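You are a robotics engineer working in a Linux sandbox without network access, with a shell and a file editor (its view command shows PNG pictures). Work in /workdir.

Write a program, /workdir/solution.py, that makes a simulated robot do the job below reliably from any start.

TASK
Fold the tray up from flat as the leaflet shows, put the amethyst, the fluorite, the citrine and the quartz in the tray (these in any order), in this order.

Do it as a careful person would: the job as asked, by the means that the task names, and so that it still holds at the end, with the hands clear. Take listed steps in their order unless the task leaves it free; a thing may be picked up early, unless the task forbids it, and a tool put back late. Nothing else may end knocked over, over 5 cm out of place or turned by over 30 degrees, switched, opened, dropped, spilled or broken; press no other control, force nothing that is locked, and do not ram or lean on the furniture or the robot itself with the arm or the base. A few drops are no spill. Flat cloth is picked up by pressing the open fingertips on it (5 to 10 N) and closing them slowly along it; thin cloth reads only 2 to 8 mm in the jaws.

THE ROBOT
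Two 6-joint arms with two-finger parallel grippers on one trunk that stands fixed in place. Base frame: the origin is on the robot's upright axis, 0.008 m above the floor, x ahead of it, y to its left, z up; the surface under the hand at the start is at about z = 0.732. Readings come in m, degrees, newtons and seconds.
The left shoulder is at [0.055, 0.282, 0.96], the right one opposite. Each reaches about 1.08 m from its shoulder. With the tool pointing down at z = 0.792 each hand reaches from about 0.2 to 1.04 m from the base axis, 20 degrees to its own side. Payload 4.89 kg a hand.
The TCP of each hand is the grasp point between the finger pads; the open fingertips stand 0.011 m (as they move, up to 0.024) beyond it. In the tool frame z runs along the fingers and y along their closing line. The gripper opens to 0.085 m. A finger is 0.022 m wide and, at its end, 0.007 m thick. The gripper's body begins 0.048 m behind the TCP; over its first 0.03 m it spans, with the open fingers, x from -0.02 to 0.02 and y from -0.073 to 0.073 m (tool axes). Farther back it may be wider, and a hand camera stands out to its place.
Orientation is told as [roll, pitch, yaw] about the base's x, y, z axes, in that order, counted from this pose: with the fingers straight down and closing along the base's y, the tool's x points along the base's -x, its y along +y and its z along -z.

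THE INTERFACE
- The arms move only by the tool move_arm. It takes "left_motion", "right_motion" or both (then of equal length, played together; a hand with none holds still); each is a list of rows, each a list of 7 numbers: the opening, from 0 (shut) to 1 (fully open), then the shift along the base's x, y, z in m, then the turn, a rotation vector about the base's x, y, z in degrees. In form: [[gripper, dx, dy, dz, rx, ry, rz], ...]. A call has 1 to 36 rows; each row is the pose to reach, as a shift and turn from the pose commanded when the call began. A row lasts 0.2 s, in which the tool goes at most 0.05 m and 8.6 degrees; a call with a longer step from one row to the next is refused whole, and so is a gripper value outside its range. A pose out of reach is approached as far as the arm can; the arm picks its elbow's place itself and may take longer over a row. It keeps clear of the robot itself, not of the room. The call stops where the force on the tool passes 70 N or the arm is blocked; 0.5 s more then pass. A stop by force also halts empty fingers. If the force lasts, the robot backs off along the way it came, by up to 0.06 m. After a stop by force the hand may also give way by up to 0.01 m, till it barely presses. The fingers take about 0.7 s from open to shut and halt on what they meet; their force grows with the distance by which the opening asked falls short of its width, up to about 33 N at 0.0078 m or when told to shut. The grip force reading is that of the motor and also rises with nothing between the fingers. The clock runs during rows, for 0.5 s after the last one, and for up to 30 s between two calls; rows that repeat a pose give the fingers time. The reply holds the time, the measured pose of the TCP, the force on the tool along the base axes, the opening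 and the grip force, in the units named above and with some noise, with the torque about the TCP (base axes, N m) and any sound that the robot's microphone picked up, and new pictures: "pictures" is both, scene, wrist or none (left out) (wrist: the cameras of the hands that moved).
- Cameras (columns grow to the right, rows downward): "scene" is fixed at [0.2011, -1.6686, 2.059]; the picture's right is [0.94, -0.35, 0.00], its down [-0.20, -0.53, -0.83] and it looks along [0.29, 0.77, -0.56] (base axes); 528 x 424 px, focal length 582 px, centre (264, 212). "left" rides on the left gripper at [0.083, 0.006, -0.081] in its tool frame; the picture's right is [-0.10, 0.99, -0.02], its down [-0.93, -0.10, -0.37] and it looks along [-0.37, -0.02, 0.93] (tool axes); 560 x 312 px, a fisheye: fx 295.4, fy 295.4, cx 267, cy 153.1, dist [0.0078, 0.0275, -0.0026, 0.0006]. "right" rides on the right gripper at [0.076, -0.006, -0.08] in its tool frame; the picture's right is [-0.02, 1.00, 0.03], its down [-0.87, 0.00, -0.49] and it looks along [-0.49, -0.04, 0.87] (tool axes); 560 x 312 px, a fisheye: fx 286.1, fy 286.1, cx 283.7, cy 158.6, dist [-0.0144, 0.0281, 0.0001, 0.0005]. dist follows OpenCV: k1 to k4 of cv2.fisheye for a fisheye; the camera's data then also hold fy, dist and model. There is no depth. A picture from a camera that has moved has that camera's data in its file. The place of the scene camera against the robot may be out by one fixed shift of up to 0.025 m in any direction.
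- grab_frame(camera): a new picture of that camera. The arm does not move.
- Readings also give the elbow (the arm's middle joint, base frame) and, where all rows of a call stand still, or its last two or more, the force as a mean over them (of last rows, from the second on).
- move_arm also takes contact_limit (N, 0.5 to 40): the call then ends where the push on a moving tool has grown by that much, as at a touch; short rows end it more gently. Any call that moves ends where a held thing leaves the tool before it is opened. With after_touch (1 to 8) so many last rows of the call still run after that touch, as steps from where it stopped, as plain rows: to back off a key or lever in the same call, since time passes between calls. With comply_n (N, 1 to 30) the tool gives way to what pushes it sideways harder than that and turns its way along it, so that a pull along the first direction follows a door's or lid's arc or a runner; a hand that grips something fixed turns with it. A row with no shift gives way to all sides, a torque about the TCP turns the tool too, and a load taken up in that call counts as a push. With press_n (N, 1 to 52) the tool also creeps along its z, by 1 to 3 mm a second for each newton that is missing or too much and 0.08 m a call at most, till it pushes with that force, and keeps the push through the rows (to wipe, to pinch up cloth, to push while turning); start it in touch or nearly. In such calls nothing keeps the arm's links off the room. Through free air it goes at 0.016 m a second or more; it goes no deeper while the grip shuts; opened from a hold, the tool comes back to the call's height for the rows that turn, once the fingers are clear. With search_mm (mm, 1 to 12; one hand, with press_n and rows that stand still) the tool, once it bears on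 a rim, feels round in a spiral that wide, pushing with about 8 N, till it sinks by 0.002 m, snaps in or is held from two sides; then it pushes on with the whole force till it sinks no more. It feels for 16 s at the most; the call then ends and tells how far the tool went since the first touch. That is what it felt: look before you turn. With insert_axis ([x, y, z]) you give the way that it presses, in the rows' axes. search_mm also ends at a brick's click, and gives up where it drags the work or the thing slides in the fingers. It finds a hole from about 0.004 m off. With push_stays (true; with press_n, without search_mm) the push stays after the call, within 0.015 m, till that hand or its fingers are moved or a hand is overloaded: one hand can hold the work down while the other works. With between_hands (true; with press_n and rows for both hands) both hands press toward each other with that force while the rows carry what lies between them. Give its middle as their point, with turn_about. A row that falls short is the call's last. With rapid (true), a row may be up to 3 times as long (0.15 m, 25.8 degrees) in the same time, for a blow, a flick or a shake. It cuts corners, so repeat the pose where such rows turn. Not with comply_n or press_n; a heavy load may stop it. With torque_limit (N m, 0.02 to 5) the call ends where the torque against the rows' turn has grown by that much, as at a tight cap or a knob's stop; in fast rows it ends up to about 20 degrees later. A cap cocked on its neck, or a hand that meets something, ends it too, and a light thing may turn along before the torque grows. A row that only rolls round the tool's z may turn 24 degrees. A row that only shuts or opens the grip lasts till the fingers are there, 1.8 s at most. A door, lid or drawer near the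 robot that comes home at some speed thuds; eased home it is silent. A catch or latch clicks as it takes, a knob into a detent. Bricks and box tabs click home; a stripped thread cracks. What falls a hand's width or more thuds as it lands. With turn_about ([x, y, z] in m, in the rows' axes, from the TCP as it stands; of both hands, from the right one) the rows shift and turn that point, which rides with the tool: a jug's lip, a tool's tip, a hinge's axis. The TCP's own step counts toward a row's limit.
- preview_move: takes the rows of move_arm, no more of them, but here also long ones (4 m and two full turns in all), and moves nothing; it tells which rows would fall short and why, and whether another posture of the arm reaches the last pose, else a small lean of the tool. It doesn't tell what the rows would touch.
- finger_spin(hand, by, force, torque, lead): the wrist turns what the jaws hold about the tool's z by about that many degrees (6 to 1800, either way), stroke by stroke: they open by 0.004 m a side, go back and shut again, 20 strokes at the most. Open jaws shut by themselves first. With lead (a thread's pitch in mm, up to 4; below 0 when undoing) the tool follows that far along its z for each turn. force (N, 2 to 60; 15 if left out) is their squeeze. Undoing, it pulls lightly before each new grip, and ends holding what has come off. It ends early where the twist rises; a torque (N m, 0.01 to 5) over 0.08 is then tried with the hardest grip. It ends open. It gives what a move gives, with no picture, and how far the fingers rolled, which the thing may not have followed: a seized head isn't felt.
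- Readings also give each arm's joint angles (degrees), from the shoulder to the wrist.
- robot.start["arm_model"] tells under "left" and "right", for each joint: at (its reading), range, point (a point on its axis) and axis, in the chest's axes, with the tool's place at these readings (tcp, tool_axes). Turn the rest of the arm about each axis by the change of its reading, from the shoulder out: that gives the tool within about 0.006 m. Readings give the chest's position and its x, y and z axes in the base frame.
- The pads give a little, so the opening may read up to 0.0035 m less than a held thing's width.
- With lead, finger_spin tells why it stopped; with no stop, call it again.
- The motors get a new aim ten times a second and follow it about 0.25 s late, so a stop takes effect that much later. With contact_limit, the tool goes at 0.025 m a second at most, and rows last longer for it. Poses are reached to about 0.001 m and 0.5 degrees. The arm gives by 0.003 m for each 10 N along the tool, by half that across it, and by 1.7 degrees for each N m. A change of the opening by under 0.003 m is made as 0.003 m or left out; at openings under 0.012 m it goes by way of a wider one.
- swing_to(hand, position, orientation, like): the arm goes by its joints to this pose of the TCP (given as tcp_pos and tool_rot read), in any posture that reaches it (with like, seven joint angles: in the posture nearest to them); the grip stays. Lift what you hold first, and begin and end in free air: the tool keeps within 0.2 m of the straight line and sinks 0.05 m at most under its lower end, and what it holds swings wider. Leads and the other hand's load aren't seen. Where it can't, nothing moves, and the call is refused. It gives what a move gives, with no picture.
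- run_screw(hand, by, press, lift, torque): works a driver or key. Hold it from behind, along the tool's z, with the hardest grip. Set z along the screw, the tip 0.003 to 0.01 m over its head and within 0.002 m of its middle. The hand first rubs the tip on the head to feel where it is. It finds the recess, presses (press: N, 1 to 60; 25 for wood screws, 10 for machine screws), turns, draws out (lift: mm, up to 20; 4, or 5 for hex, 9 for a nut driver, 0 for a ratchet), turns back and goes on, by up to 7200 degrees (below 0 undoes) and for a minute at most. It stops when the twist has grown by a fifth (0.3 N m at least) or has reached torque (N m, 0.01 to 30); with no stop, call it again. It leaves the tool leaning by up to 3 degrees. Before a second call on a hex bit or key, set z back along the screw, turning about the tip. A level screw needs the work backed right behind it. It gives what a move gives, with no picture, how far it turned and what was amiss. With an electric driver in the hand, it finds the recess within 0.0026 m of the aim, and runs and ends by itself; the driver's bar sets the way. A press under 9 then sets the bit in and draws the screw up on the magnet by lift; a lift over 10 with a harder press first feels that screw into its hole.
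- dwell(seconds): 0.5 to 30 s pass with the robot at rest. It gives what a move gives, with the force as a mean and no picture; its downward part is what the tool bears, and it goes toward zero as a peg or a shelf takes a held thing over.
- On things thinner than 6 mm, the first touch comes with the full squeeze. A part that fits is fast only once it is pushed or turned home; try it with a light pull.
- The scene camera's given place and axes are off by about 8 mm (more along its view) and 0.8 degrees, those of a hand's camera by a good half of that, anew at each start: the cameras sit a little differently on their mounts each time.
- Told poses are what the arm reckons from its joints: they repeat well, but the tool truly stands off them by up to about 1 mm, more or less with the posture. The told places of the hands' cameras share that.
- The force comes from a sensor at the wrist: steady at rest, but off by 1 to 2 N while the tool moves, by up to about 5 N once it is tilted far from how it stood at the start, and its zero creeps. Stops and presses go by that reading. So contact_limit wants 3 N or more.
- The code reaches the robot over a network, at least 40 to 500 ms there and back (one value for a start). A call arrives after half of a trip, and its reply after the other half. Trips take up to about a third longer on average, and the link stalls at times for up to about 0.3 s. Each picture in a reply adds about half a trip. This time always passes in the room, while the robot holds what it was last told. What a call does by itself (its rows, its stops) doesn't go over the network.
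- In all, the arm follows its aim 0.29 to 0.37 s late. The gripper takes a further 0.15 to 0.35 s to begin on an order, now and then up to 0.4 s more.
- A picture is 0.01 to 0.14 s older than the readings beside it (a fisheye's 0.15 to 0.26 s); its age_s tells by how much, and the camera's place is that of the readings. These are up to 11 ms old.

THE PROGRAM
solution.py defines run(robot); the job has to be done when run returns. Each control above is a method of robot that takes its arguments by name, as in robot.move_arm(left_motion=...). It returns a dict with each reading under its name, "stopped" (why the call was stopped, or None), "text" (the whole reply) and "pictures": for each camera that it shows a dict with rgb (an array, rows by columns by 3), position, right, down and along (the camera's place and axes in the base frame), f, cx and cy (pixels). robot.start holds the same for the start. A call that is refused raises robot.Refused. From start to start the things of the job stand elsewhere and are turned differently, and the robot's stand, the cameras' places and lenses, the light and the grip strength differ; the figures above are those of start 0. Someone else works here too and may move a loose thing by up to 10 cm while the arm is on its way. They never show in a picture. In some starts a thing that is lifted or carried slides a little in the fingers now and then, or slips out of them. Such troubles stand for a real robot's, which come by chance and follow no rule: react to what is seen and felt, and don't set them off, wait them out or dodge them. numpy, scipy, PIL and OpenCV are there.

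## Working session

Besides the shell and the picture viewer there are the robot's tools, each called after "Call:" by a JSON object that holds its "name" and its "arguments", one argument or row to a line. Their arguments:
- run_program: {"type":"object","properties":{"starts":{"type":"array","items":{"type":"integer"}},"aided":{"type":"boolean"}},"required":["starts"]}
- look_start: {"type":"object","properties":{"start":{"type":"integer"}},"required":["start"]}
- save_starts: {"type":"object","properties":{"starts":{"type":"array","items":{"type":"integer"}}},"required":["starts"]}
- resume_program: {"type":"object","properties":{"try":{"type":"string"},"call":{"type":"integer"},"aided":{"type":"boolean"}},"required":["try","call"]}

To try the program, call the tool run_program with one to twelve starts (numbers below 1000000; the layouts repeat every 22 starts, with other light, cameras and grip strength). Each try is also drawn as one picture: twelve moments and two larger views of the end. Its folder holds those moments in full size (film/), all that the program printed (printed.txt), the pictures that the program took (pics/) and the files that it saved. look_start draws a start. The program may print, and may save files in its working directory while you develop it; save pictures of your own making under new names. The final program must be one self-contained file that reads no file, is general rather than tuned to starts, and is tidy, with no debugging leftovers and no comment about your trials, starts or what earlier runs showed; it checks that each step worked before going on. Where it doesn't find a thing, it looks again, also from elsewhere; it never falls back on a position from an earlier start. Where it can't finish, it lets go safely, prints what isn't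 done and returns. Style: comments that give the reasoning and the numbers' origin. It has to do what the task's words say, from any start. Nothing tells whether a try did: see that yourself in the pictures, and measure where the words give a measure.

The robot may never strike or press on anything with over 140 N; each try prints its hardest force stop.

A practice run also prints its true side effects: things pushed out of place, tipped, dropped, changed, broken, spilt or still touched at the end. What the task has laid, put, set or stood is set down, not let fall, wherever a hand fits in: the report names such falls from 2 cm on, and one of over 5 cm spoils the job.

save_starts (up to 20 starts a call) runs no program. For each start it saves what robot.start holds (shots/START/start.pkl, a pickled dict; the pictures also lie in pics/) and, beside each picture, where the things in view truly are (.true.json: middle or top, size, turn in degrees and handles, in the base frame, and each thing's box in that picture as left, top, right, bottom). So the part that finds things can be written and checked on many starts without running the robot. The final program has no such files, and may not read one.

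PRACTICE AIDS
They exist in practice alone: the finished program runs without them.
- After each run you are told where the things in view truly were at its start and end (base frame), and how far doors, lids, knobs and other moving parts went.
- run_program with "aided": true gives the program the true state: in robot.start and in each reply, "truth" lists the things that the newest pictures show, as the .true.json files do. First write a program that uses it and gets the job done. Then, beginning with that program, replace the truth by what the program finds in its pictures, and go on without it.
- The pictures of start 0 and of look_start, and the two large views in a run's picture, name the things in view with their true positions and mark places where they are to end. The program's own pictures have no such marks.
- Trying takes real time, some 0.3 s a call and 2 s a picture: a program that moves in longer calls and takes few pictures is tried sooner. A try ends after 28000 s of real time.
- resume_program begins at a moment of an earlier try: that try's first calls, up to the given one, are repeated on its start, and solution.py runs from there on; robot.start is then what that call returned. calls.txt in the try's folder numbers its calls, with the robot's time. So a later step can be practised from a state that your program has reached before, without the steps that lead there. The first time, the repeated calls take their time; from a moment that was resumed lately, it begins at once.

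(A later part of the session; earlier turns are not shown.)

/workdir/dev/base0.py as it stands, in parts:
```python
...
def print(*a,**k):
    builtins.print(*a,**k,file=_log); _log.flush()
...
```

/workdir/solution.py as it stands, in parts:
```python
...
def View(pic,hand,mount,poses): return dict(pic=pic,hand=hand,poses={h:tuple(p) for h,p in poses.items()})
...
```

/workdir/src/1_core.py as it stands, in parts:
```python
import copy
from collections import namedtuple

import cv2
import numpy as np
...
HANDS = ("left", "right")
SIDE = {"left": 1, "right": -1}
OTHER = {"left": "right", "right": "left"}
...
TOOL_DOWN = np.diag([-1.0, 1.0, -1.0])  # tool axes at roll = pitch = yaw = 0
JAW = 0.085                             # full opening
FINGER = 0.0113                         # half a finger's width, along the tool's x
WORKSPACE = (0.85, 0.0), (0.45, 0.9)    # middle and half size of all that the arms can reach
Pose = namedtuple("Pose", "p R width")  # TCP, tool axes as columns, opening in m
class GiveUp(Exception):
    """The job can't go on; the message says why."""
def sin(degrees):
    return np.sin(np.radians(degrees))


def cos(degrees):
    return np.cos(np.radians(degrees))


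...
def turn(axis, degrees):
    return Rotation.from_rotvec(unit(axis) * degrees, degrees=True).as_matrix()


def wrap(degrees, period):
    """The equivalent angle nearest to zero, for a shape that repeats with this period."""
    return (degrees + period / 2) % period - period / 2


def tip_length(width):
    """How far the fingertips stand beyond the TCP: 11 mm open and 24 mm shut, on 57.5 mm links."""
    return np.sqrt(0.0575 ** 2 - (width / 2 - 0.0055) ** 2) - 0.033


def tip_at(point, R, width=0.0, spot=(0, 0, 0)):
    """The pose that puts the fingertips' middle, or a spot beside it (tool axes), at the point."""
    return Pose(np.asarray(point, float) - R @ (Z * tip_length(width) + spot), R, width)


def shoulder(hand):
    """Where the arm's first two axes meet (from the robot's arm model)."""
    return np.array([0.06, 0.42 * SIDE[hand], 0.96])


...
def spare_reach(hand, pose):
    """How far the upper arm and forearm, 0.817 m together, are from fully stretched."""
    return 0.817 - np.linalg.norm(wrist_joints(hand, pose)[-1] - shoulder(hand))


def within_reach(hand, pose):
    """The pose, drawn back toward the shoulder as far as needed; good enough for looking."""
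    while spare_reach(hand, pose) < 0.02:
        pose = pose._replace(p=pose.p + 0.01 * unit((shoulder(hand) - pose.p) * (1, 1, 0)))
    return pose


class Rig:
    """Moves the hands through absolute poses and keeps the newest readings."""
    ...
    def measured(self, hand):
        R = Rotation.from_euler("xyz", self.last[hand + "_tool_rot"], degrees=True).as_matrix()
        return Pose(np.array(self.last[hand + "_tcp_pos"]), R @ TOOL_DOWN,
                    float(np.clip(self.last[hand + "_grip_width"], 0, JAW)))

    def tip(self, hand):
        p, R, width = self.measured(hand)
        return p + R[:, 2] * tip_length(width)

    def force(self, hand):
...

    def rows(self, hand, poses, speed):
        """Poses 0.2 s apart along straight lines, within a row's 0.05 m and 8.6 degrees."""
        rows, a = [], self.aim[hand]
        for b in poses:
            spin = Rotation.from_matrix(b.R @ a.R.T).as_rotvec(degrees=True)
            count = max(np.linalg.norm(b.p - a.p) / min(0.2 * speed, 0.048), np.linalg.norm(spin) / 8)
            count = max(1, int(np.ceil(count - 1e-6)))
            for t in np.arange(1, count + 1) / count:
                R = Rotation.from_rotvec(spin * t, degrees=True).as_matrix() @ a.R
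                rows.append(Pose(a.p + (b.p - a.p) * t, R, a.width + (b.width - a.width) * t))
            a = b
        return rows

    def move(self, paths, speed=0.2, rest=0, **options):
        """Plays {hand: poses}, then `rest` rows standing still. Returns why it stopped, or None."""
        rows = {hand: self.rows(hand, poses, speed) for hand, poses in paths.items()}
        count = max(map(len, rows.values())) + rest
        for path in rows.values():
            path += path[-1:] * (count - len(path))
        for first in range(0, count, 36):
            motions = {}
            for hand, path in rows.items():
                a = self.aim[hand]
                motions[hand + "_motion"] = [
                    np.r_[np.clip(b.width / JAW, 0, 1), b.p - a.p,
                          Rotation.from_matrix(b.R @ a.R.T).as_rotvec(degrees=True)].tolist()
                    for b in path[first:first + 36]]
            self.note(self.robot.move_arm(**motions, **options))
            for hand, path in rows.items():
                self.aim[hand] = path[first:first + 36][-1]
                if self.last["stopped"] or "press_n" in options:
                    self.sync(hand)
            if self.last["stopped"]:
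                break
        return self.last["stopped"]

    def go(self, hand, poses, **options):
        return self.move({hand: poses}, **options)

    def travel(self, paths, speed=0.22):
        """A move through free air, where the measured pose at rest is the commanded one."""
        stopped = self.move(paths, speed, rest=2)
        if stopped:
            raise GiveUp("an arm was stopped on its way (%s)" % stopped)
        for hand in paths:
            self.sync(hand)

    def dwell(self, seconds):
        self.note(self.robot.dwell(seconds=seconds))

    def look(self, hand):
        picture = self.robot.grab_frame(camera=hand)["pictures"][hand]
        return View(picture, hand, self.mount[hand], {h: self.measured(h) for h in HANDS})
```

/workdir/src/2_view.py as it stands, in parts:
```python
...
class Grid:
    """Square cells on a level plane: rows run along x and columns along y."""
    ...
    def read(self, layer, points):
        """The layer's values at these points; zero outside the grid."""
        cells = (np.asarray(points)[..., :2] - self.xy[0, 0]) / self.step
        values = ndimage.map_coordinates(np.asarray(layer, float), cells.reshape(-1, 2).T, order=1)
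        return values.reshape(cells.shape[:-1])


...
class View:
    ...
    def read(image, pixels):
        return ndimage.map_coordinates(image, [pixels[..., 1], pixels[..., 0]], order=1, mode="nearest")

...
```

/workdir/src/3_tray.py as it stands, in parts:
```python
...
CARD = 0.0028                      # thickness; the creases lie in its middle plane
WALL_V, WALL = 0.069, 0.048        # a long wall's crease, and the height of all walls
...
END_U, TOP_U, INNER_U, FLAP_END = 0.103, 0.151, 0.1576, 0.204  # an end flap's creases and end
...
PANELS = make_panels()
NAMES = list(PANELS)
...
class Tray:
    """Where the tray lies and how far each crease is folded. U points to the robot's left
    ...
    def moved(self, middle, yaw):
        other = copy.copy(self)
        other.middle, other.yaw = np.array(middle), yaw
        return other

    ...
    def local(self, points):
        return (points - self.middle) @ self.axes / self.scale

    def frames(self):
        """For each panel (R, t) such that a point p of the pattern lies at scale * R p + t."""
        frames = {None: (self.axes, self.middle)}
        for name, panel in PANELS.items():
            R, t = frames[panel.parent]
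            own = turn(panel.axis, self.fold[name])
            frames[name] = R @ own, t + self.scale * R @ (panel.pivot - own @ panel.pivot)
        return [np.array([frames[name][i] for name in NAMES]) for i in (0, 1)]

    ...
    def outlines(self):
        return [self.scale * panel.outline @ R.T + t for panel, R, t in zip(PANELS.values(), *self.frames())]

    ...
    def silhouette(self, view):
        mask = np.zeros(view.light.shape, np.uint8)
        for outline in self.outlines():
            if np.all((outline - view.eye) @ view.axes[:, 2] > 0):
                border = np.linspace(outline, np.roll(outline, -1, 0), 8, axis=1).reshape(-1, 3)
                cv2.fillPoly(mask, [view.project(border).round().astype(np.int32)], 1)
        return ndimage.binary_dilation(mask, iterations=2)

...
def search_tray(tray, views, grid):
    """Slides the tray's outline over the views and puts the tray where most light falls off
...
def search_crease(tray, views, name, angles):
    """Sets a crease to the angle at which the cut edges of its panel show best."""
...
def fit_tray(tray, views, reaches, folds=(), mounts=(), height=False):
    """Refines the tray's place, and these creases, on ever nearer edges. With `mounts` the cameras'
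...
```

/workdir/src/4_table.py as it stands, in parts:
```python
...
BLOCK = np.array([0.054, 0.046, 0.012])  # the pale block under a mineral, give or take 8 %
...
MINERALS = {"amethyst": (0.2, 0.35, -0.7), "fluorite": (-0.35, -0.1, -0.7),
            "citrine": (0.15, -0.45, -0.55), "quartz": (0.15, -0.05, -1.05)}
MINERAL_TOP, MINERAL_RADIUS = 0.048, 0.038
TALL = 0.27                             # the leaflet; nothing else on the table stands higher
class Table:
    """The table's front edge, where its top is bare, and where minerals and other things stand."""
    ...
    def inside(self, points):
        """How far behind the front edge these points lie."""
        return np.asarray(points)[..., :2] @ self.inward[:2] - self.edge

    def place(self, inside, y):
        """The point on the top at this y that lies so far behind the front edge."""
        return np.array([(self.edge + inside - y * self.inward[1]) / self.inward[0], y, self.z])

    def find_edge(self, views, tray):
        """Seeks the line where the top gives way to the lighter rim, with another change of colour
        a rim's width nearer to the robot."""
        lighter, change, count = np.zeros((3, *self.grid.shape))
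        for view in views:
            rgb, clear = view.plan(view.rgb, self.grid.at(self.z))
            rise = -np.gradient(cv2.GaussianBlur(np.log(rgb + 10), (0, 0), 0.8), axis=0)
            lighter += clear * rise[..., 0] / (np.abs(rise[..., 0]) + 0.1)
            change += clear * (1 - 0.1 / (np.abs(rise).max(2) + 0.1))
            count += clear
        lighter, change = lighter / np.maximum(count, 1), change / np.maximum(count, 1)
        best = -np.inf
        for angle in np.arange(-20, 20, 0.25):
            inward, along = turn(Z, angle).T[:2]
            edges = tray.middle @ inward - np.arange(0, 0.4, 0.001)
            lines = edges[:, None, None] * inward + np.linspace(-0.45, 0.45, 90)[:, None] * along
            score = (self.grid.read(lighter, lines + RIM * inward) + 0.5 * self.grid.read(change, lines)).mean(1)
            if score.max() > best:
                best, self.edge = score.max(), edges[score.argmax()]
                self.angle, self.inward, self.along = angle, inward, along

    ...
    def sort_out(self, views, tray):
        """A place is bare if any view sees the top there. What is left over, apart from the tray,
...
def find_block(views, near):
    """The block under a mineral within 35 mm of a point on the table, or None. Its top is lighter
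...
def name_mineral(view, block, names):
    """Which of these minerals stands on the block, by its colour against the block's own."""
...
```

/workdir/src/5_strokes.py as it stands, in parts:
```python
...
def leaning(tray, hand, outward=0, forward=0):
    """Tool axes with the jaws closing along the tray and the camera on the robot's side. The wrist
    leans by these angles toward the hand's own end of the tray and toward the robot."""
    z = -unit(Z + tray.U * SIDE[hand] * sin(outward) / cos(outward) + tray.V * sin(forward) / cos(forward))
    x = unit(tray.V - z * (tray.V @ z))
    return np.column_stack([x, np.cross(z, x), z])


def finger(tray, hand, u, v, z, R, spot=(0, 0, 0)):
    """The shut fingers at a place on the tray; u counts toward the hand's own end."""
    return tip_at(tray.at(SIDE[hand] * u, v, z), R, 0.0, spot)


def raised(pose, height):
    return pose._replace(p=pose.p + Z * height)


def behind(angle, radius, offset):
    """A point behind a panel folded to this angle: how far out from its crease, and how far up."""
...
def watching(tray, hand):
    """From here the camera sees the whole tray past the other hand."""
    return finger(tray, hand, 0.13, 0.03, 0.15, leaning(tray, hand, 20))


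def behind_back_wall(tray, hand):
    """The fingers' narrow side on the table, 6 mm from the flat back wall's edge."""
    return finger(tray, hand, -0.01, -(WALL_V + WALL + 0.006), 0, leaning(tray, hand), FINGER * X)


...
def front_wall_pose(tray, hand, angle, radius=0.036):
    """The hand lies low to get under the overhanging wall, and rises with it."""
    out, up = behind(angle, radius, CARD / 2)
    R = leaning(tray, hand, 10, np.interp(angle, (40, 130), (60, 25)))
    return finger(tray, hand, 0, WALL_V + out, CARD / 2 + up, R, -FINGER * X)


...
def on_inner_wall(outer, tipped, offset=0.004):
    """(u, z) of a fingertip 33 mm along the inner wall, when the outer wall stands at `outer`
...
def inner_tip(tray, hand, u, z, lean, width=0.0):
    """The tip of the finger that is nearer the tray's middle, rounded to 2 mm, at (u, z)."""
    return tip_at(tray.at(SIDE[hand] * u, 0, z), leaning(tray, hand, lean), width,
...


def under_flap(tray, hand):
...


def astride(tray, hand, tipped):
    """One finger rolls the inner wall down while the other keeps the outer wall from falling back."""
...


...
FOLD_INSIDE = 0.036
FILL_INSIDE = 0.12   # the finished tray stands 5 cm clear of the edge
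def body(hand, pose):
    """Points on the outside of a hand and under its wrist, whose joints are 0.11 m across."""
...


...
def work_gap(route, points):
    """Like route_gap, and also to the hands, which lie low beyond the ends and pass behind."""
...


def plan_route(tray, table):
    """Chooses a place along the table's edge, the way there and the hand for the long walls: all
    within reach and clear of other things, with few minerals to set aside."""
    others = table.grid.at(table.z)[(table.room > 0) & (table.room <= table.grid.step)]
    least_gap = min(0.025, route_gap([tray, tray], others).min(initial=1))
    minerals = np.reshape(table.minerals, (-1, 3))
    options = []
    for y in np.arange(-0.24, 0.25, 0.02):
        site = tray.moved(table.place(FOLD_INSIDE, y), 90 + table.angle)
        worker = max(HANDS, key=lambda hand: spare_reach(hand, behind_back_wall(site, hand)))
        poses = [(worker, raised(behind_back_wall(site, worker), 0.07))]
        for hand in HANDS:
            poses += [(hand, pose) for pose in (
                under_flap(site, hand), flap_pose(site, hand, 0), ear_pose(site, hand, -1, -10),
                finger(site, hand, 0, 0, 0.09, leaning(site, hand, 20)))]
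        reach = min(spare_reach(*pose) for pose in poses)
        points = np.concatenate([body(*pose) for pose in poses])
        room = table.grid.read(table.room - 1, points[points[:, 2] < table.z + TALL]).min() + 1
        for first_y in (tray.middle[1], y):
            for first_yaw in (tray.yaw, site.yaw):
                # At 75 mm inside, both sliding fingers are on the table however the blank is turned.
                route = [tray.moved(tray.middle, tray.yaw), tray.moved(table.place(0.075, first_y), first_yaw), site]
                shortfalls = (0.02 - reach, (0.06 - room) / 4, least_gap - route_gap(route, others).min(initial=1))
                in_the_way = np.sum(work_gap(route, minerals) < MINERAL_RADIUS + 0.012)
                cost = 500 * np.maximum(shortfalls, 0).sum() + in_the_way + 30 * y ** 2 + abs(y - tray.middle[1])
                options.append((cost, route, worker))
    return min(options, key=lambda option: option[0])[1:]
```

View /workdir/tmp/m.png

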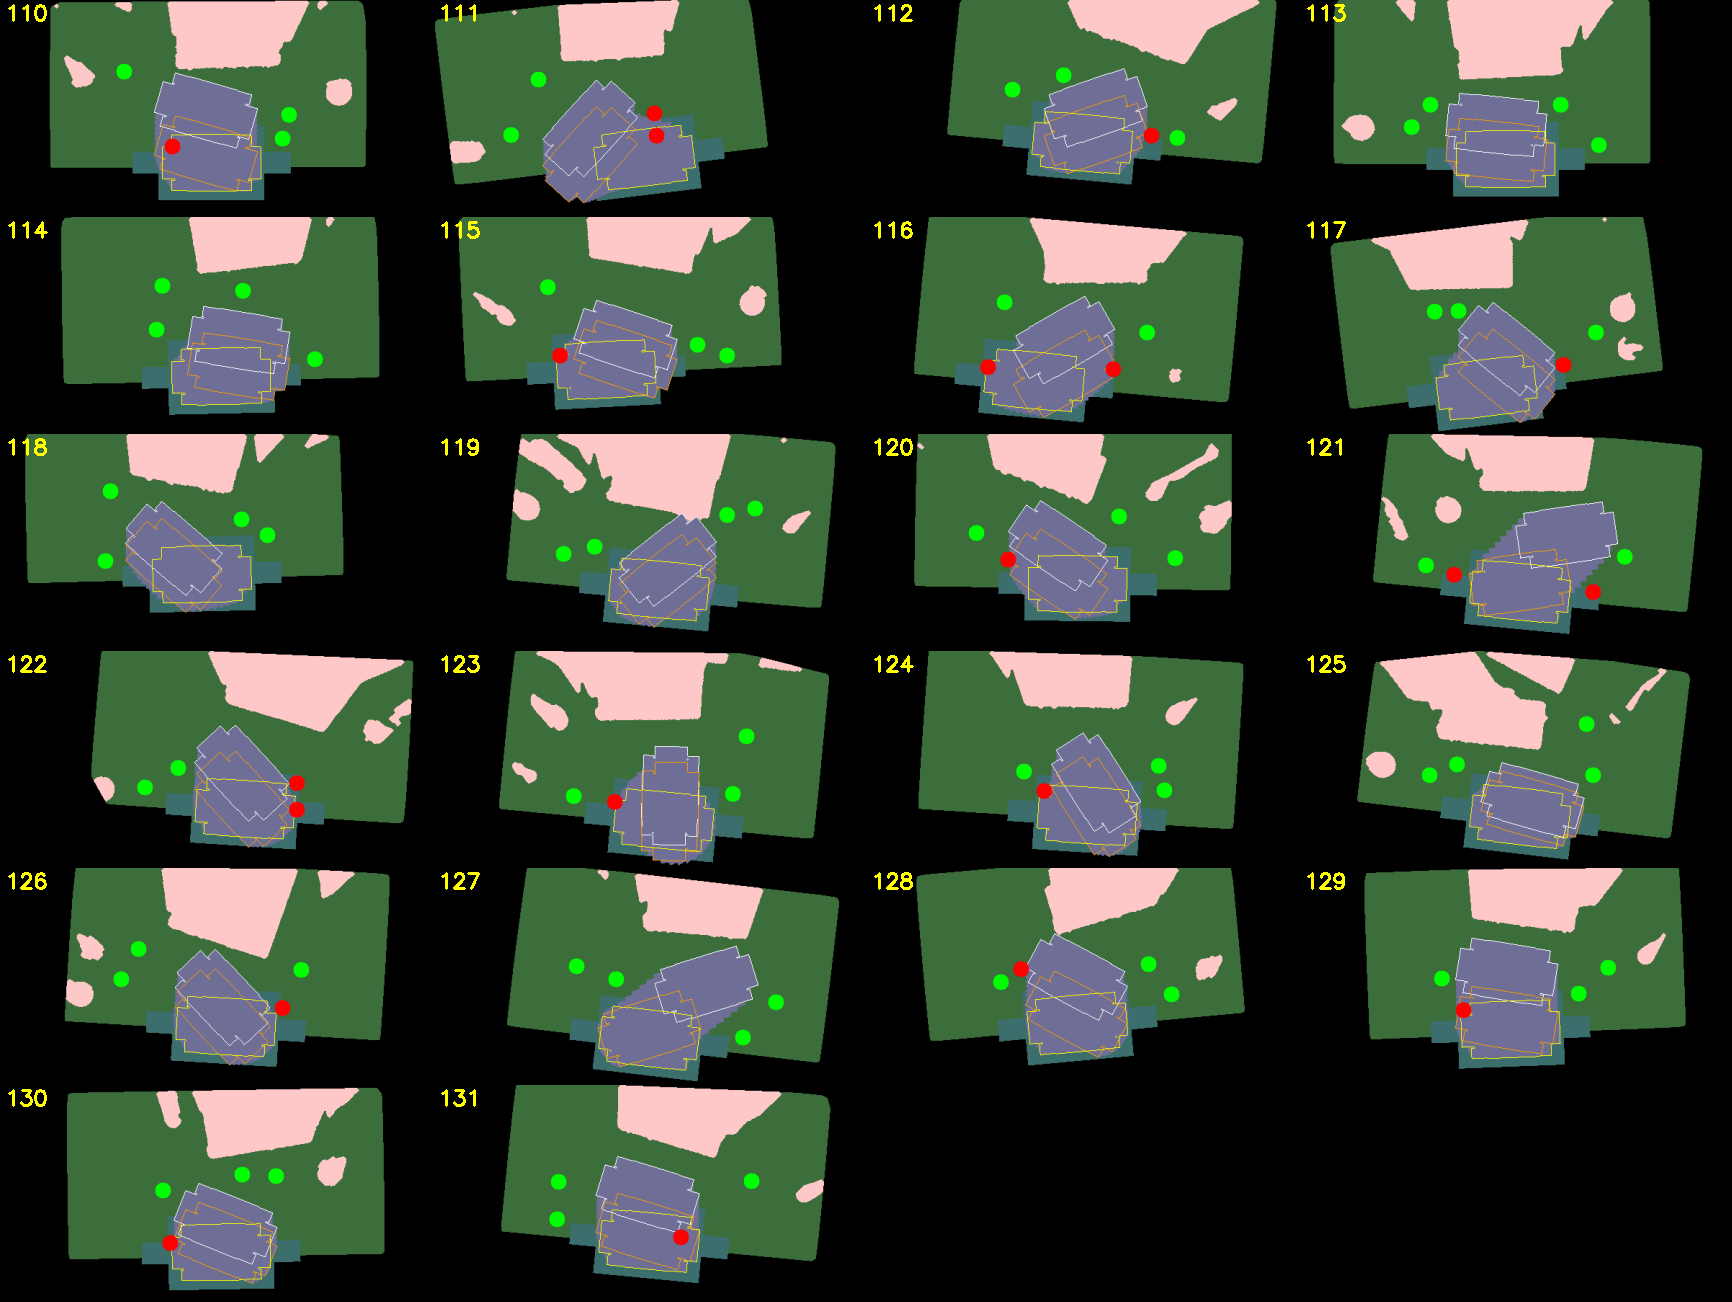

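```bash
cd /workdir && cat > src/6_job.py <<'E'


# ---------------------------------------------------------------- the job

class Bench:
    """Knows where things are, by looking and touching, and moves the hands among them."""

    def __init__(self, robot):
        self.rig = Rig(robot)
        self.tray = Tray(0.74)  # a table's usual height, till the cameras and a touch tell better
        self.table = None

    def obstacles(self, points, ignore=None):
        """(level distance, height) for each thing. Others get 30 mm more: they may overhang their feet."""
        table = self.table
        found = [(table.room_at(points) - 0.03, TALL),
                 (self.tray.gap(points), np.max(np.concatenate(self.tray.outlines())[:, 2]) - table.z)]
        return found + [(np.linalg.norm((points - mineral)[:, :2], axis=1) - MINERAL_RADIUS, MINERAL_TOP)
                        for mineral in table.minerals if mineral is not ignore]

    def arch(self, hand, goal, laden=False):
        """A way to the pose that rises just enough to pass 15 mm over whatever is on it."""
        path = [self.rig.aim[hand]] + self.rig.rows(hand, [goal], 0.15)
        load = np.array([turn(Z, angle) @ (MINERAL_RADIUS, 0, -0.005) for angle in range(0, 360, 30)])
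        bodies = [np.r_[body(hand, pose), fingertips(pose) + load * laden] for pose in path]
        things = [self.obstacles(points) for points in bodies]
        # A hand that starts or ends beside something only has to come no nearer to it.
        nearest = [min(0.015, *(things[i][k][0][bodies[i][:, 2] < self.table.z + top].min(initial=1) - 0.003
                                for i in (0, -1))) for k, (_, top) in enumerate(things[0])]
        heights = np.array([pose.p[2] + max((self.table.z + top + 0.015 - points[gaps < near, 2]).max(initial=0)
                                            for (gaps, top), near in zip(around, nearest))
                            for pose, points, around in zip(path, bodies, things)])
        heights = ndimage.maximum_filter1d(heights, 3, mode="nearest")
        heights = np.minimum(np.maximum.accumulate(heights), np.maximum.accumulate(heights[::-1])[::-1])
        return [within_reach(hand, raised(pose, z - pose.p[2]), 0.005) for pose, z in zip(path, heights)] + [goal]

    def hop(self, hand, goal, *then):
        self.rig.travel({hand: self.arch(hand, within_reach(hand, goal)) + list(then)})

    def rise(self, hand, height=0.11):
        """Straight up, till the fingertips are so high over the table."""
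        pose = self.rig.aim[hand]
        lift = self.tray.middle[2] + height - fingertips(pose)[2]
        if lift > 0:
            self.rig.travel({hand: [within_reach(hand, raised(pose, lift), 0.005)]})

    def withdraw(self, hands=HANDS):
        """Up above everything on the table, then out to the side."""
        for hand in hands:
            self.rise(hand)
        high = self.tray.middle[2] + TALL + 0.09
        self.rig.travel({hand: [within_reach(hand, raised(self.rig.aim[hand], high - self.rig.aim[hand].p[2])),
                                Pose(np.array([0.6, 0.45 * SIDE[hand], high]), TOOL_DOWN, 0.0)] for hand in hands})

    def survey(self, attempt=0):
        """Pictures of the whole table from above; from other places at each further attempt."""
        self.withdraw()
        views = []
        for x, y in ((0.76, 0.45), (0.79, 0.17), (0.62, 0.2)):
            shift = 0.04 * (0, 1, -1)[attempt % 3]
            self.rig.travel({hand: [within_reach(hand, self.rig.aim[hand]._replace(
                p=np.array([x + shift, SIDE[hand] * (y + abs(shift)), self.rig.aim[hand].p[2]])))] for hand in HANDS})
            views += [self.rig.look(hand) for hand in HANDS]
        self.withdraw()
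        return views

    def over_tray(self, hand, yaw=0):
        R = turn(Z, yaw) @ TOOL_DOWN
        self.hop(hand, tip_at(self.tray.middle + 0.22 * Z + 0.05 * R[:, 0], R))
        return self.rig.look(hand)

    def nearer_hand(self, point):
        return "left" if point[1] > 0 else "right"

    def touch(self, hand, pose, margin):
        """Feels downward for a surface that lies within `margin` of the fingertips in this pose."""
        self.hop(hand, raised(pose, 0.08), raised(pose, margin))
        return self.rig.go(hand, [raised(pose, -margin)], speed=0.01, contact_limit=3)

    def calibrate(self):
        """Finds the flat blank, touches it for the table's height and then uses its outline, seen
        from many sides, to learn how the cameras really sit on the hands."""
        rig, tray = self.rig, self.tray
        for attempt in range(4):
            views = self.survey(attempt)
            search_tray(tray, views, Grid(*WORKSPACE, 0.005))
            if not np.nanmean(fit_tray(tray, views, (0.015, 0.01), height=True)) > 0.4:
                continue
            self.table = Table(views, tray)
            toucher = self.nearer_hand(tray.middle)
            for hand in (OTHER[toucher], toucher):
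                self.withdraw([OTHER[hand]])
                views += [self.over_tray(hand, yaw) for yaw in (-40, 40)]
            if not self.touch(toucher, within_reach(toucher, tip_at(tray.middle, TOOL_DOWN)), 0.035):
                continue
            tray.middle[2] = rig.tip(toucher)[2] - CARD
            self.rise(toucher)
            if np.nanmin(fit_tray(tray, views, (0.015, 0.006, 0.003), mounts=list(rig.mount.values()))) > 0.8:
                self.table = Table(views, tray)
                return
            for mount in rig.mount.values():
                mount[:] = 0
        raise GiveUp("the flat tray wasn't found")

    def look_round(self, attempt=0):
        """Finds the tray and the minerals anew."""
        for extra in range(3):
            views = self.survey(attempt + extra)
            if self.track_tray(views, Grid(*WORKSPACE, 0.004)):
                self.table.sort_out(views, self.tray)
                return
        raise GiveUp("the tray can't be found any more")

    def track_tray(self, views, grid=None):
        """Refits the tray where it was, or else searches the grid for it. Tells whether it was found."""
        for search in (False, True)[:1 + (grid is not None)]:
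            trial = copy.deepcopy(self.tray)
            if search:
                search_tray(trial, views, grid)
            if np.nanmean(fit_tray(trial, views, (0.012, 0.006, 0.003), folds=trial.loose())) > 0.6:
                self.tray = trial
                return True
        return False

    def find_tray(self, hand):
        if not self.track_tray([self.over_tray(hand)], Grid(self.tray.middle, 0.36, 0.004)):
            self.look_round()

    def slide(self, hand, stops):
        """Slides the tray through these places. The rubber fingertips hold on card better than the
        card does on the table, and spread apart they turn it too."""
        rig, tray = self.rig, self.tray
        first = within_reach(hand, tip_at(tray.at(0, 0, 0.008), leaning(tray, hand), JAW))
        self.hop(hand, raised(first, 0.08))
        if not rig.go(hand, [first], speed=0.025, contact_limit=8):
            rig.go(hand, [rig.aim[hand]], rest=6, press_n=12, push_stays=True)
            grip = tray.local(rig.aim[hand].p)
            rig.go(hand, [Pose(stop.at(*grip), leaning(stop, hand), JAW) for stop in stops],
                   speed=0.04, spin=15, press_n=12)
        self.rise(hand)

    def settle_tray(self, place):
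        """Slides the tray the short way to this place, till the camera sees it there."""
        hand = self.nearer_hand(place.middle)
        self.withdraw([OTHER[hand]])
        for _ in range(5):
            self.find_tray(hand)
            off = place.local(self.tray.middle)
            if abs(off[0]) < 0.015 and abs(off[1]) < 0.007 and abs(self.tray.yaw - place.yaw) < 2:
                return
            self.slide(hand, [place])
        raise GiveUp("the tray doesn't slide to where it is wanted")


class Folder:
    """Folds the blank at the table's edge: one hand holds the base down while the other works."""

    def __init__(self, bench, site):
        self.bench, self.rig, self.site = bench, bench.rig, site
        self.holder = None

    @property
    def tray(self):
        return self.bench.tray

    def fold(self, first):
        """The leaflet's order: long walls, ears, end walls, inner walls."""
        second = OTHER[first]
        self.crease(first, ("wall", -1), self.lift_back_wall, 14)
        self.crease(first, ("wall", -1), self.bend_back_wall, 76)
        self.crease(first, ("wall", 1), self.bend_front_wall, 76)
        for hand in (first, second):
            for side in (1, -1):
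                self.crease(hand, ("ear", SIDE[hand], side), partial(self.turn_ear, side), 70)
        self.square_walls(second)
        for hand in (second, first):
            self.crease(hand, ("outer", SIDE[hand]), self.lift_flap, 22)
        for hand in (first, second):
            self.lock_end(hand)
        self.release()

    def crease(self, hand, name, stroke, least):
        """Makes the stroke till the camera sees the crease rest at this angle or more."""
        for _ in range(4):
            self.hold(OTHER[hand])
            stroke(hand)
            self.bench.rise(hand)
            self.inspect(hand, name)
            if self.tray.fold[name] >= least:
                return
        raise GiveUp("a crease of the tray (%s) doesn't stay folded" % name[0])

    def inspect(self, hand, name=None):
        """Looks where the tray lies, and how far this crease stands. Puts it back if it has left the edge."""
        bench = self.bench
        bench.hop(hand, watching(self.tray, hand))
        views = [self.rig.look(hand)]
        if name:
            search_crease(self.tray, views, name, np.arange(-20 if name[0] == "ear" else 0, 106, 1.5))
        if bench.track_tray(views):
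            overhang = [-bench.table.inside(self.tray.at(u, 0.055, 0)) for u in (-0.18, 0.18)]
            if min(overhang) > 0.004 and bench.table.inside(self.tray.middle) > 0.02:
                return True
        self.release()
        bench.settle_tray(self.site)
        return False

    def hold(self, hand):
        """Presses the base down: hard against the push on the back wall, and later lightly, more
        upright and in the middle, to stay clear of the end that stands."""
        u, lean, force = (0.045, 33, 40) if self.tray.fold["wall", 1] < 60 else (0.01, 20, 25)
        for _ in range(4):
            if self.holder == hand:
                return
            self.release()
            if not self.inspect(OTHER[hand]):
                continue
            pose = finger(self.tray, hand, u, 0, 0.009, leaning(self.tray, hand, lean))
            self.bench.hop(hand, raised(pose, 0.08), pose)
            self.rig.go(hand, [self.rig.aim[hand]], rest=7, press_n=force, push_stays=True, insert_axis=[0, 0, -1])
            self.holder = hand
            if self.inspect(OTHER[hand]):
                off = self.tray.local(self.rig.tip(hand)) - (SIDE[hand] * u, 0, CARD)
                if np.linalg.norm(off) > 0.01 or self.rig.force(hand)[2] < force / 2:
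                    self.release()
        raise GiveUp("the tray can't be held down")

    def release(self):
        if self.holder:
            self.bench.rise(self.holder)
            self.bench.hop(self.holder, watching(self.tray, self.holder))
            self.holder = None

    def push(self, hand, poses, speed, **options):
        """A stroke. While a wall springs away between the jaws, the robot takes it for a lost grip."""
        poses = self.rig.rows(hand, poses, speed)
        stopped = self.rig.go(hand, poses, speed=speed, **options)
        if stopped and "held thing" not in stopped:
            raise GiveUp("a folding stroke was stopped (%s)" % stopped)

    def lift_back_wall(self, hand):
        """Nothing gets under the back wall, so the fingers push against its cut edge, toward the
        crease, and lift it by friction. The crease needs 5 N at the edge; 20 N gives that."""
        rig, outward = self.rig, -self.tray.V
        self.bench.touch(hand, behind_back_wall(self.tray, hand), 0.008)
        rig.go(hand, [rig.aim[hand]], rest=8, press_n=20, insert_axis=list(-outward), push_stays=True)
        for start, end in ((0, 20), (20, 40), (40, 55)):
            radii = [outward * cos(angle) + Z * sin(angle) for angle in np.linspace(start, end, 5)]
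            pose = rig.aim[hand]
            rig.go(hand, [pose._replace(p=pose.p + WALL * (radius - radii[0])) for radius in radii[1:]],
                   press_n=20, insert_axis=list(-radii[2]), push_stays=True)
        pose = rig.aim[hand]
        rig.travel({hand: [pose._replace(p=pose.p + 0.035 * outward + 0.005 * Z)]}, speed=0.08)

    def overbend(self, hand, pose_at, start):
        """Beyond 155 degrees of the fingers, the ears would be bent back on the end flaps."""
        self.push(hand, [pose_at(angle) for angle in (*range(start, 91, 10), *range(104, 155, 10))], 0.035)
        self.rig.dwell(15)
        self.push(hand, [pose_at(angle) for angle in range(130, 50, -15)], 0.1)

    def bend_back_wall(self, hand):
        pose_at = partial(back_wall_pose, self.tray, hand)
        outside = pose_at(0)._replace(p=pose_at(0).p - 0.008 * self.tray.V)
        self.bench.hop(hand, raised(outside, 0.07), outside)
        self.overbend(hand, pose_at, 30)

    def bend_front_wall(self, hand):
        outside = front_wall_pose(self.tray, hand, -12, 0.075)
        self.bench.hop(hand, raised(outside, 0.1), outside)
        self.overbend(hand, partial(front_wall_pose, self.tray, hand), -30)

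    def turn_ear(self, side, hand):
        pose_at = partial(ear_pose, self.tray, hand, side)
        outside = finger(self.tray, hand, 0.13, side * 0.125, 0.013, pose_at(0).R)
        self.bench.hop(hand, raised(outside, 0.07), outside)
        self.push(hand, [pose_at(angle) for angle in range(-10, 171, 10)], 0.05, rest=2)
        self.push(hand, [pose_at(angle) for angle in range(155, 60, -15)], 0.1)

    def square_walls(self, hand):
        """Bending the ears splays the long walls by some degrees; the end walls need them square."""
        for side in (-1, 1):
            outside, square = (finger(self.tray, hand, 0.07, side * (WALL_V + FINGER + gap), 0.035,
                                      leaning(self.tray, hand, 22)) for gap in (0.026, -0.002))
            self.bench.hop(hand, raised(outside, 0.05), outside)
            self.push(hand, [square, square, square, outside], 0.04)
            self.bench.rise(hand, 0.085)

    def lift_flap(self, hand):
        pose_at = partial(flap_pose, self.tray, hand)
        self.bench.hop(hand, raised(pose_at(-6, 0.09), 0.1), pose_at(-6, 0.09))
        self.push(hand, [pose_at(angle) for angle in range(-6, 85, 10)], 0.07, rest=2)
        self.push(hand, [pose_at(angle) for angle in (70, 55, 40, 30)] + [pose_at(30, 0.1)], 0.1)

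    def lock_end(self, hand):
        self.hold(OTHER[hand])
        self.tip_inner_wall(hand)
        self.tuck_inner_wall(hand)
        if not self.press_home(hand):
            raise GiveUp("the tabs of an end wall didn't go into their slots")
        for name in ("outer", "top", "inner"):
            self.tray.fold[name, SIDE[hand]] = 90.0
        self.inspect(hand)

    def tip_inner_wall(self, hand):
        """The shut fingers stand the flap up and tip its inner wall over; then one steps outside."""
        at = partial(inner_tip, self.tray, hand)
        self.bench.hop(hand, at(FLAP_END + 0.026, 0.1, 45), under_flap(self.tray, hand))
        self.push(hand, [at(*on_inner_wall(angle, angle - 85, 0.006), np.interp(angle, (20, 90), (45, 35)))
                         for angle in range(20, 91, 10)], 0.06)
        self.push(hand, [at(*on_inner_wall(91, tipped), np.interp(tipped, (0, 75), (35, 17)))
                         for tipped in range(15, 76, 10)], 0.03)
        self.rig.dwell(10)
        self.push(hand, [at(*on_inner_wall(84, 73), 17, width) for width in np.linspace(0, 0.05, 13)], 0.02, rest=2)

    def tuck_inner_wall(self, hand):
        """Rolls the inner wall down and pinches it to the outer one. Its edge scrapes over the base
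        on the way, so the pinch goes for that edge, where it has the most leverage."""
        def at(u, z=0.008):
            return inner_tip(self.tray, hand, u, z, 0, END_U + 0.001 - u)

        for tipped in range(90, 151, 20):
            self.push(hand, [astride(self.tray, hand, tipped - 9), astride(self.tray, hand, tipped)], 0.02, rest=1)
        self.push(hand, [at(0.074, 0.021)], 0.02, rest=2)
        self.push(hand, [at(0.068)], 0.02, rest=2)
        for u in np.linspace(0.074, 0.094, 6):
            self.push(hand, [at(u)], 0.02, rest=2)
        middle = self.tray.at(SIDE[hand] * (END_U - 0.0035), 0, 0.008)
        for width in (0.0, 0.03):
            self.push(hand, [tip_at(middle, leaning(self.tray, hand), width)], 0.02, rest=4)
        self.bench.rise(hand, 0.075)

    def press_home(self, hand):
        """Presses on the double wall's top till its tabs click into the slots."""
        rig, clicks = self.rig, self.rig.clicks
        pose = finger(self.tray, hand, END_U - 0.0035, 0, WALL + CARD + 0.006, leaning(self.tray, hand))
        rig.travel({hand: [raised(pose, 0.02)] * 4 + [pose]})
        for force in (8, 20):
            rig.go(hand, [rig.aim[hand]], rest=7, press_n=force, push_stays=True)
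        self.bench.rise(hand)
        return rig.clicks > clicks


Grip = namedtuple("Grip", "hand pose fits_tray")


class Mover:
    """Takes the minerals by their blocks and sets them down, aside or in the tray."""

    def __init__(self, bench):
        self.bench, self.rig = bench, bench.rig
        self.missing = list(MINERALS)

    def examine(self, hand, point):
        """Looks at a mineral from two sides. Returns its block and name, or None if it isn't there."""
        views = []
        for yaw in (-25, 25):
            for tilt in range(0, 45, 3):
                R = turn(np.cross(point - shoulder(hand), Z), tilt) @ turn(Z, yaw) @ TOOL_DOWN
                if spare_reach(hand, tip_at(point + 0.06 * Z, R)) > 0.015:
                    break
            self.bench.hop(hand, tip_at(point - R @ (0.02, 0, 0.11), R, 0.075))
            views.append(self.rig.look(hand))
            views[-1].clear *= ~self.bench.tray.silhouette(views[-1])
        block = find_block(views, point)
        return block and (block, name_mineral(views[-1], block, self.missing))

    def choose_grip(self, hand, block):
        """Best is upright, across the narrow side and clear of the neighbours. To reach far, the
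        hand tilts about the closing line, which keeps both pads flat on the block."""
        options = []
        for quarter in range(4):
            yaw, width = wrap(block.yaw + 90 * quarter, 360), block.size * BLOCK[1 - quarter % 2]
            for tilt in sorted(range(-44, 45, 4), key=abs):
                R = turn(Z, yaw) @ turn(Y, tilt) @ TOOL_DOWN
                pose = tip_at(block.foot + Z * (0.003 + FINGER * abs(sin(tilt))), R, width)
                if spare_reach(hand, raised(pose, 0.03)) > 0.012:
                    points = body(hand, pose._replace(width=width + 0.02))
                    heights = points[:, 2] - block.foot[2]
                    gap = min(gaps[heights < top - 0.003].min(initial=0.01)
                              for gaps, top in self.bench.obstacles(points))
                    fits_tray = quarter % 2 == 0 and abs(tilt) <= 12
                    cost = abs(tilt) + (yaw / 30) ** 2 + 30 * (not fits_tray) - 1500 * gap - 5000 * min(heights.min() + 0.003, 0)
                    options.append((cost, Grip(hand, pose, fits_tray)))
                    break
        if not options:
            raise GiveUp("a mineral lies out of reach")
        return min(options, key=lambda option: option[0])[1]

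    def holding(self, hand):
        return self.rig.measured(hand).width > 0.034  # the jaws were sent to 0.028

    def take(self, grip):
        rig, (hand, pose, _) = self.rig, grip
        wide = pose._replace(width=pose.width + 0.02)
        self.bench.hop(hand, raised(wide, 0.06))
        if not rig.go(hand, [raised(wide, 0.04), wide], speed=0.025, contact_limit=6):
            rig.go(hand, [pose._replace(width=width) for width in np.linspace(wide.width, 0.028, 6)], rest=3)
            if self.holding(hand) and not rig.go(hand, [raised(rig.aim[hand], 0.018)], speed=0.04, rest=1):
                return self.holding(hand)
        return False

    def carry(self, grip, block, foot, yaw):
        """Carries the block low to where its foot shall be, with the jaws turned to this yaw, and
        lowers it till it stands."""
        rig, (hand, pose, _) = self.rig, grip
        R = turn(Z, yaw - np.degrees(np.arctan2(-pose.R[0, 1], pose.R[1, 1])))
        goal = Pose(foot + R @ (pose.p - block.foot), R @ pose.R, rig.aim[hand].width)
        above = raised(goal, WALL + 0.015 if self.bench.tray.gap(foot) == 0 else 0.018)
        if rig.go(hand, self.bench.arch(hand, above, laden=True), speed=0.15, rest=1) or not self.holding(hand):
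            return False
        rig.go(hand, [raised(goal, 0.006)], speed=0.025, contact_limit=4) or \
            rig.go(hand, [raised(goal, -0.004)], speed=0.008, contact_limit=3)
        return self.holding(hand)

    def let_go(self, hand):
        """Opens just enough to be free, as the tray's walls are near, and goes straight up."""
        pose = self.rig.aim[hand]
        self.rig.go(hand, [pose._replace(width=max(pose.width, self.rig.measured(hand).width + 0.008))], rest=3)
        self.rig.go(hand, [within_reach(hand, raised(self.rig.aim[hand], 0.05), 0.005)], speed=0.06)
        self.bench.rise(hand)

    def free_spot(self, hand, near, route):
        """The nearest place with room round it, in easy reach and clear of the work on the tray."""
        table = self.bench.table
        spots = table.grid.at(table.z)[::4, ::4].reshape(-1, 3)
        gaps = [table.room_at(spots) - 0.13, table.grid.read(table.margin, spots) - 0.05,
                0.87 - np.linalg.norm((spots - shoulder(hand))[:, :2], axis=1),  # upright, it reaches 0.92
                (work_gap(route, spots) - 0.075) if route else (self.bench.tray.gap(spots) - 0.1)]
        gaps += [np.linalg.norm(spots - mineral, axis=1) - 0.115 for mineral in table.minerals]
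        return spots[np.argmin(np.linalg.norm(spots - near, axis=1) - 20 * np.minimum(gaps, 0).sum(0))]

    def move(self, mineral, slot=None, route=None):
        """Moves a mineral to this place (u, v) in the tray. Without one, or if it can't be gripped so
        that the fingers fit in, sets it down on a free spot. Tells whether all went as expected."""
        bench, hand = self.bench, self.bench.nearer_hand(mineral)
        bench.withdraw([OTHER[hand]])
        if slot:
            bench.find_tray(hand)
        seen = self.examine(hand, mineral)
        if not seen:
            return False
        block, name = seen
        bench.table.minerals = [other for other in bench.table.minerals if np.linalg.norm(other - mineral) > 0.03]
        grip = self.choose_grip(hand, block)
        into_tray = slot and grip.fits_tray
        foot = bench.tray.at(*slot, CARD) if into_tray else self.free_spot(hand, mineral, route)
        done = self.take(grip) and self.carry(grip, block, foot, bench.tray.yaw - 90 if into_tray else 0)
        self.let_go(hand)
        if done and into_tray:
            self.missing.remove(name)
            self.slots.remove(slot)
        elif done:
            bench.table.minerals.append(foot)
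        return done

    def clear_the_way(self):
        """Plans where to fold, and sets aside the minerals that lie there or on the way."""
        bench = self.bench
        for attempt in range(8):
            route, worker = plan_route(bench.tray, bench.table)
            blocking = [mineral for mineral in bench.table.minerals
                        if work_gap(route, mineral) < MINERAL_RADIUS + 0.012]
            if not blocking:
                return route, worker
            all(self.move(mineral, route=route) for mineral in blocking)
            bench.look_round(attempt)
        raise GiveUp("there is no room to fold the tray")

    def fill(self):
        # Two by two, with room for a finger on either side of each block.
        self.slots = [(u, v) for v in (-0.032, 0.032) for u in (0.037, -0.037)]
        bench = self.bench
        for attempt in range(20):
            if not self.missing:
                return
            if bench.table.minerals:
                mineral = min(bench.table.minerals, key=lambda point: (point[1] < 0, bench.tray.gap(point)))
                slot = min(self.slots, key=lambda uv: -uv[0] * mineral[1])
                if self.move(mineral, slot):
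                    continue
            bench.look_round(attempt)
        raise GiveUp("not all minerals could be found and carried")


def run(robot):
    bench = Bench(robot)
    mover = Mover(bench)
    folded = False
    try:
        bench.calibrate()
        route, worker = mover.clear_the_way()
        hand = bench.nearer_hand(bench.tray.middle)
        bench.find_tray(hand)
        bench.slide(hand, route[1:])
        site = route[-1]
        bench.settle_tray(site)
        bench.withdraw()
        Folder(bench, site).fold(worker)
        folded = True
        bench.settle_tray(site.moved(site.middle + (FILL_INSIDE - FOLD_INSIDE) * bench.table.inward, site.yaw))
        mover.fill()
    except (GiveUp, robot.Refused) as reason:
        print("Stopped: %s. Not done: %s." % (reason, ", ".join(["folding the tray"] * (not folded) + mover.missing)))
    bench.withdraw()
E
python3 - <<'E'
s=open('/workdir/src/1_core.py').read()
s=s.replace('''def within_reach(hand, pose):
    """The pose, drawn back toward the shoulder as far as needed; good enough for looking."""
    while spare_reach(hand, pose) < 0.02:
        pose = pose._replace(p=pose.p + 0.01 *''','''def within_reach(hand, pose, spare=0.02):
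    """The pose, drawn back toward the shoulder as far as needed."""
    while spare_reach(hand, pose) < spare:
        pose = pose._replace(p=pose.p + 0.003 *''')
s=s.replace('''def tip_at(''','''def fingertips(pose):
    return pose.p + pose.R[:, 2] * tip_length(pose.width)


def raised(pose, height):
    return pose._replace(p=pose.p + Z * height)


def tip_at(''')
s=s.replace('''        p, R, width = self.measured(hand)
        return p + R[:, 2] * tip_length(width)
''','''        return fingertips(self.measured(hand))
''')
s=s.replace('''    def rows(self, hand, poses, speed):
        """Poses 0.2 s apart along straight lines, within a row's 0.05 m and 8.6 degrees."""''','''    def rows(self, hand, poses, speed, spin=40):
        """Poses 0.2 s apart along straight lines, at so many m and degrees a second at most."""''')
s=s.replace('''            spin = Rotation.from_matrix(b.R @ a.R.T).as_rotvec(degrees=True)
            count = max(np.linalg.norm(b.p - a.p) / min(0.2 * speed, 0.048), np.linalg.norm(spin) / 8)''','''            turned = Rotation.from_matrix(b.R @ a.R.T).as_rotvec(degrees=True)
            count = max(np.linalg.norm(b.p - a.p) / speed, np.linalg.norm(turned) / spin) / 0.2''')
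s=s.replace("Rotation.from_rotvec(spin * t,","Rotation.from_rotvec(turned * t,")
s=s.replace("def move(self, paths, speed=0.2, rest=0, **options):","def move(self, paths, speed=0.2, spin=40, rest=0, **options):").replace("self.rows(hand, poses, speed) for hand","self.rows(hand, poses, speed, spin) for hand")
s=s.replace("from collections import namedtuple\n","from collections import namedtuple\nfrom functools import partial\n")
open('/workdir/src/1_core.py','w').write(s)
s=open('/workdir/src/5_strokes.py').read()
s=s.replace('''def raised(pose, height):
    return pose._replace(p=pose.p + Z * height)


''','')
s=s.replace("table.grid.read(table.room - 1, points[points[:, 2] < table.z + TALL]).min() + 1","table.room_at(points[points[:, 2] < table.z + TALL]).min()")
open('/workdir/src/5_strokes.py','w').write(s)
s=open('/workdir/src/4_table.py').read()
s=s.replace('''    def find_edge(''','''    def room_at(self, points):
        """The level distance to the nearest thing that is neither the tray nor a mineral."""
        return self.grid.read(self.room - 1, points) + 1  # 1 m where the grid ends

    def find_edge(''')
open('/workdir/src/4_table.py','w').write(s)
E
cat > dev/wrap.py <<'E'


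# ======== dev wrapper (not part of the final program)
import pickle, time, traceback, builtins, io, zlib
_run=run; _log=open('log.txt','w'); T={}; N=[0]; OLD={}; REC=[]; B=[None]
def L(*a): builtins.print(f'#{N[0]}',*a,file=_log); _log.flush()
AB={('wall',1):'fw',('wall',-1):'bw'}
for e,c in ((1,'l'),(-1,'r')): AB.update({('outer',e):c+'ow',('top',e):c+'wt',('inner',e):c+'iw',('ear',e,1):c+'fe',('ear',e,-1):c+'be'})
def note(r):
    t=r.get('truth') or []
    if isinstance(t,dict): t=t.get('things',t)
    for x in t: T[x['name']]=x
def changes():
    now={''.join(w[0] for w in n.split()[1:]):round(t['now']) for n,t in sorted(T.items()) if 'now' in t}
    for n in ('tray',*MINERALS):
        if n in T: t=T[n]; now[n[:4]]=(*(round(c*1000) for c in t['centre']),round(t['yaw']),t['tilt'])
    ch={k:v for k,v in now.items() if np.max(np.abs(np.subtract(v,OLD.get(k,0))))>1}
    OLD.update(ch); return ' '.join(f'{k}={v}'.replace(', ',',') for k,v in ch.items())
class Spy:
    def __init__(s,robot): s.r=robot; note(robot.start)
    def __getattr__(s,k):
        f=getattr(s.r,k)
        if k not in ('move_arm','grab_frame','dwell','swing_to'): return f
        def g(**kw):
            r=f(**kw); N[0]+=1; note(r)
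            if k!='grab_frame':
                extra=[l for l in r['text'].split('\n') if l and not l.startswith(('left_','right_','chest','clock')) and 'joints allow' not in l and 'changed by as much' not in l]
                if extra: L('   >>',' / '.join(extra)[:230])
            return r
        return g
def pack(views): return [(dict(v.picture,rgb=cv2.imencode('.png',np.asarray(v.picture['rgb'],np.uint8))[1]),v.hand,v.mount.copy(),v.poses) for v in views]
_vi=View.__init__
def vi(s,picture,hand,mount,poses): _vi(s,picture,hand,mount,poses); s.poses={h:tuple(p) for h,p in poses.items()}
View.__init__=vi
def hook(cls,name,after=None,before=None):
    f=getattr(cls,name) if cls else globals()[name]
    def g(*a,**k):
        b=before(*a,**k) if before else None
        r=f(*a,**k)
        rig=B[0].rig; F=' '.join(h[0].upper()+','.join(f'{x:.0f}' for x in rig.force(h))+f"/{rig.last[h+'_grip_width']*1e3:.0f}" for h in HANDS)
        L(f"t{rig.last['clock']:.0f}",name,after(r,*a,**k) if after else (r if isinstance(r,(bool,np.bool_)) else ''),F,'|',changes()); return r
    setattr(cls,name,g) if cls else globals().__setitem__(name,g)
def traystate(t): return (t.middle.copy(),t.yaw,t.scale,dict(t.fold))
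def terr(t):
    if 'tray' not in T: return f'at {t.middle.round(3)} {t.yaw:.1f}'
    return 'err '+','.join(f'{x:.1f}' for x in (t.middle+Z*CARD/2-T['tray']['centre'])*1e3)+f";{wrap(t.yaw-T['tray']['yaw'],180):.1f}"
def rec(kind,views,**k): REC.append(dict(kind=kind,n=N[0],views=pack(views),tray=traystate(B[0].tray),truth=dict(T),**k))
hook(None,'fit_tray',lambda r,t,*a,**k:f"{np.round(r,2)} {terr(t)} "+' '.join(f'{AB[n]}~{v:.0f}' for n,v in t.fold.items() if n in k.get('folds',())))
hook(None,'search_crease',lambda r,t,v,n,*a:f'{AB[n]}~{t.fold[n]:.0f}',lambda t,v,n,*a:rec('crease',v,name=n))
hook(None,'search_tray')
hook(None,'find_block',lambda r,*a:r and f'{r.foot.round(3)} {r.yaw} {r.size:.2f}',lambda v,near:rec('block',v,near=near))
hook(None,'name_mineral',lambda r,*a:r)
hook(None,'plan_route',lambda r,*a:f'{r[0][-1].middle.round(3)} {r[0][-1].yaw} {r[1]}')
hook(Table,'sort_out',lambda r,t,*a:str([tuple(m[:2].round(3).tolist()) for m in t.minerals]),lambda t,v,*a:rec('table',v))
_tt=Bench.track_tray
def tt(s,views,*a,**k): rec('track',views); return _tt(s,views,*a,**k)
Bench.track_tray=tt
_bi=Bench.__init__
def bi(s,robot): _bi(s,robot); B[0]=s
Bench.__init__=bi
def tipq(h): return '('+','.join(f'{x:.0f}' for x in B[0].tray.local(B[0].rig.tip(h))*1e3)+')'
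hook(Bench,'slide'); hook(Bench,'touch',lambda r,s,h,*a:tipq(h))
for n in ('lift_back_wall','bend_back_wall','bend_front_wall','turn_ear','square_walls','lift_flap','tip_inner_wall','tuck_inner_wall','press_home'): hook(Folder,n)
if VERBOSE: hook(Folder,'push',lambda r,s,h,*a,**k:tipq(h))
hook(Mover,'choose_grip',lambda r,*a:f"{r.hand} {Rotation.from_matrix(r.pose.R@TOOL_DOWN).as_euler('ZYX',degrees=True).round()} {r.fits_tray}")
for n in ('take','let_go','move'): hook(Mover,n)
hook(Mover,'carry',lambda r,s,g,*a:f'{r} {tipq(g.hand)}')
def run(robot):
    try: _run(Spy(robot))
    except Exception: L(traceback.format_exc()); raise
    finally: pickle.dump(REC,open('rec.pkl','wb'))
E
cat > build.sh <<'E'
#!/bin/bash
# build.sh        -> final program;  build.sh 0|1 -> with dev wrapper (1 = verbose)
cd /workdir; cat src/*.py > solution.py
if [ -n "$1" ]; then echo "VERBOSE=$1" >> solution.py; cat dev/wrap.py $2 >> solution.py; fi
python3 -m py_compile solution.py && wc -l solution.py
E
chmod +x build.sh; ./build.sh 1
python3 - <<'E'
s=open('/workdir/src/3_tray.py').read()
s=s.replace('''    def frames(self):''','''    def loose(self):
        """The creases that have been bent and aren't locked by the tabs, so their angles have to be seen."""
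        return [name for name in NAMES[1:]
                if max(self.fold[name], self.fold[PANELS[name].parent]) > 10
                and (name[0] == "wall" or self.fold["inner", name[1]] < 80)]

    def frames(self):''')
open('/workdir/src/3_tray.py','w').write(s)
E
./build.sh 1
```

```text
1405 solution.py
1411 solution.py
```

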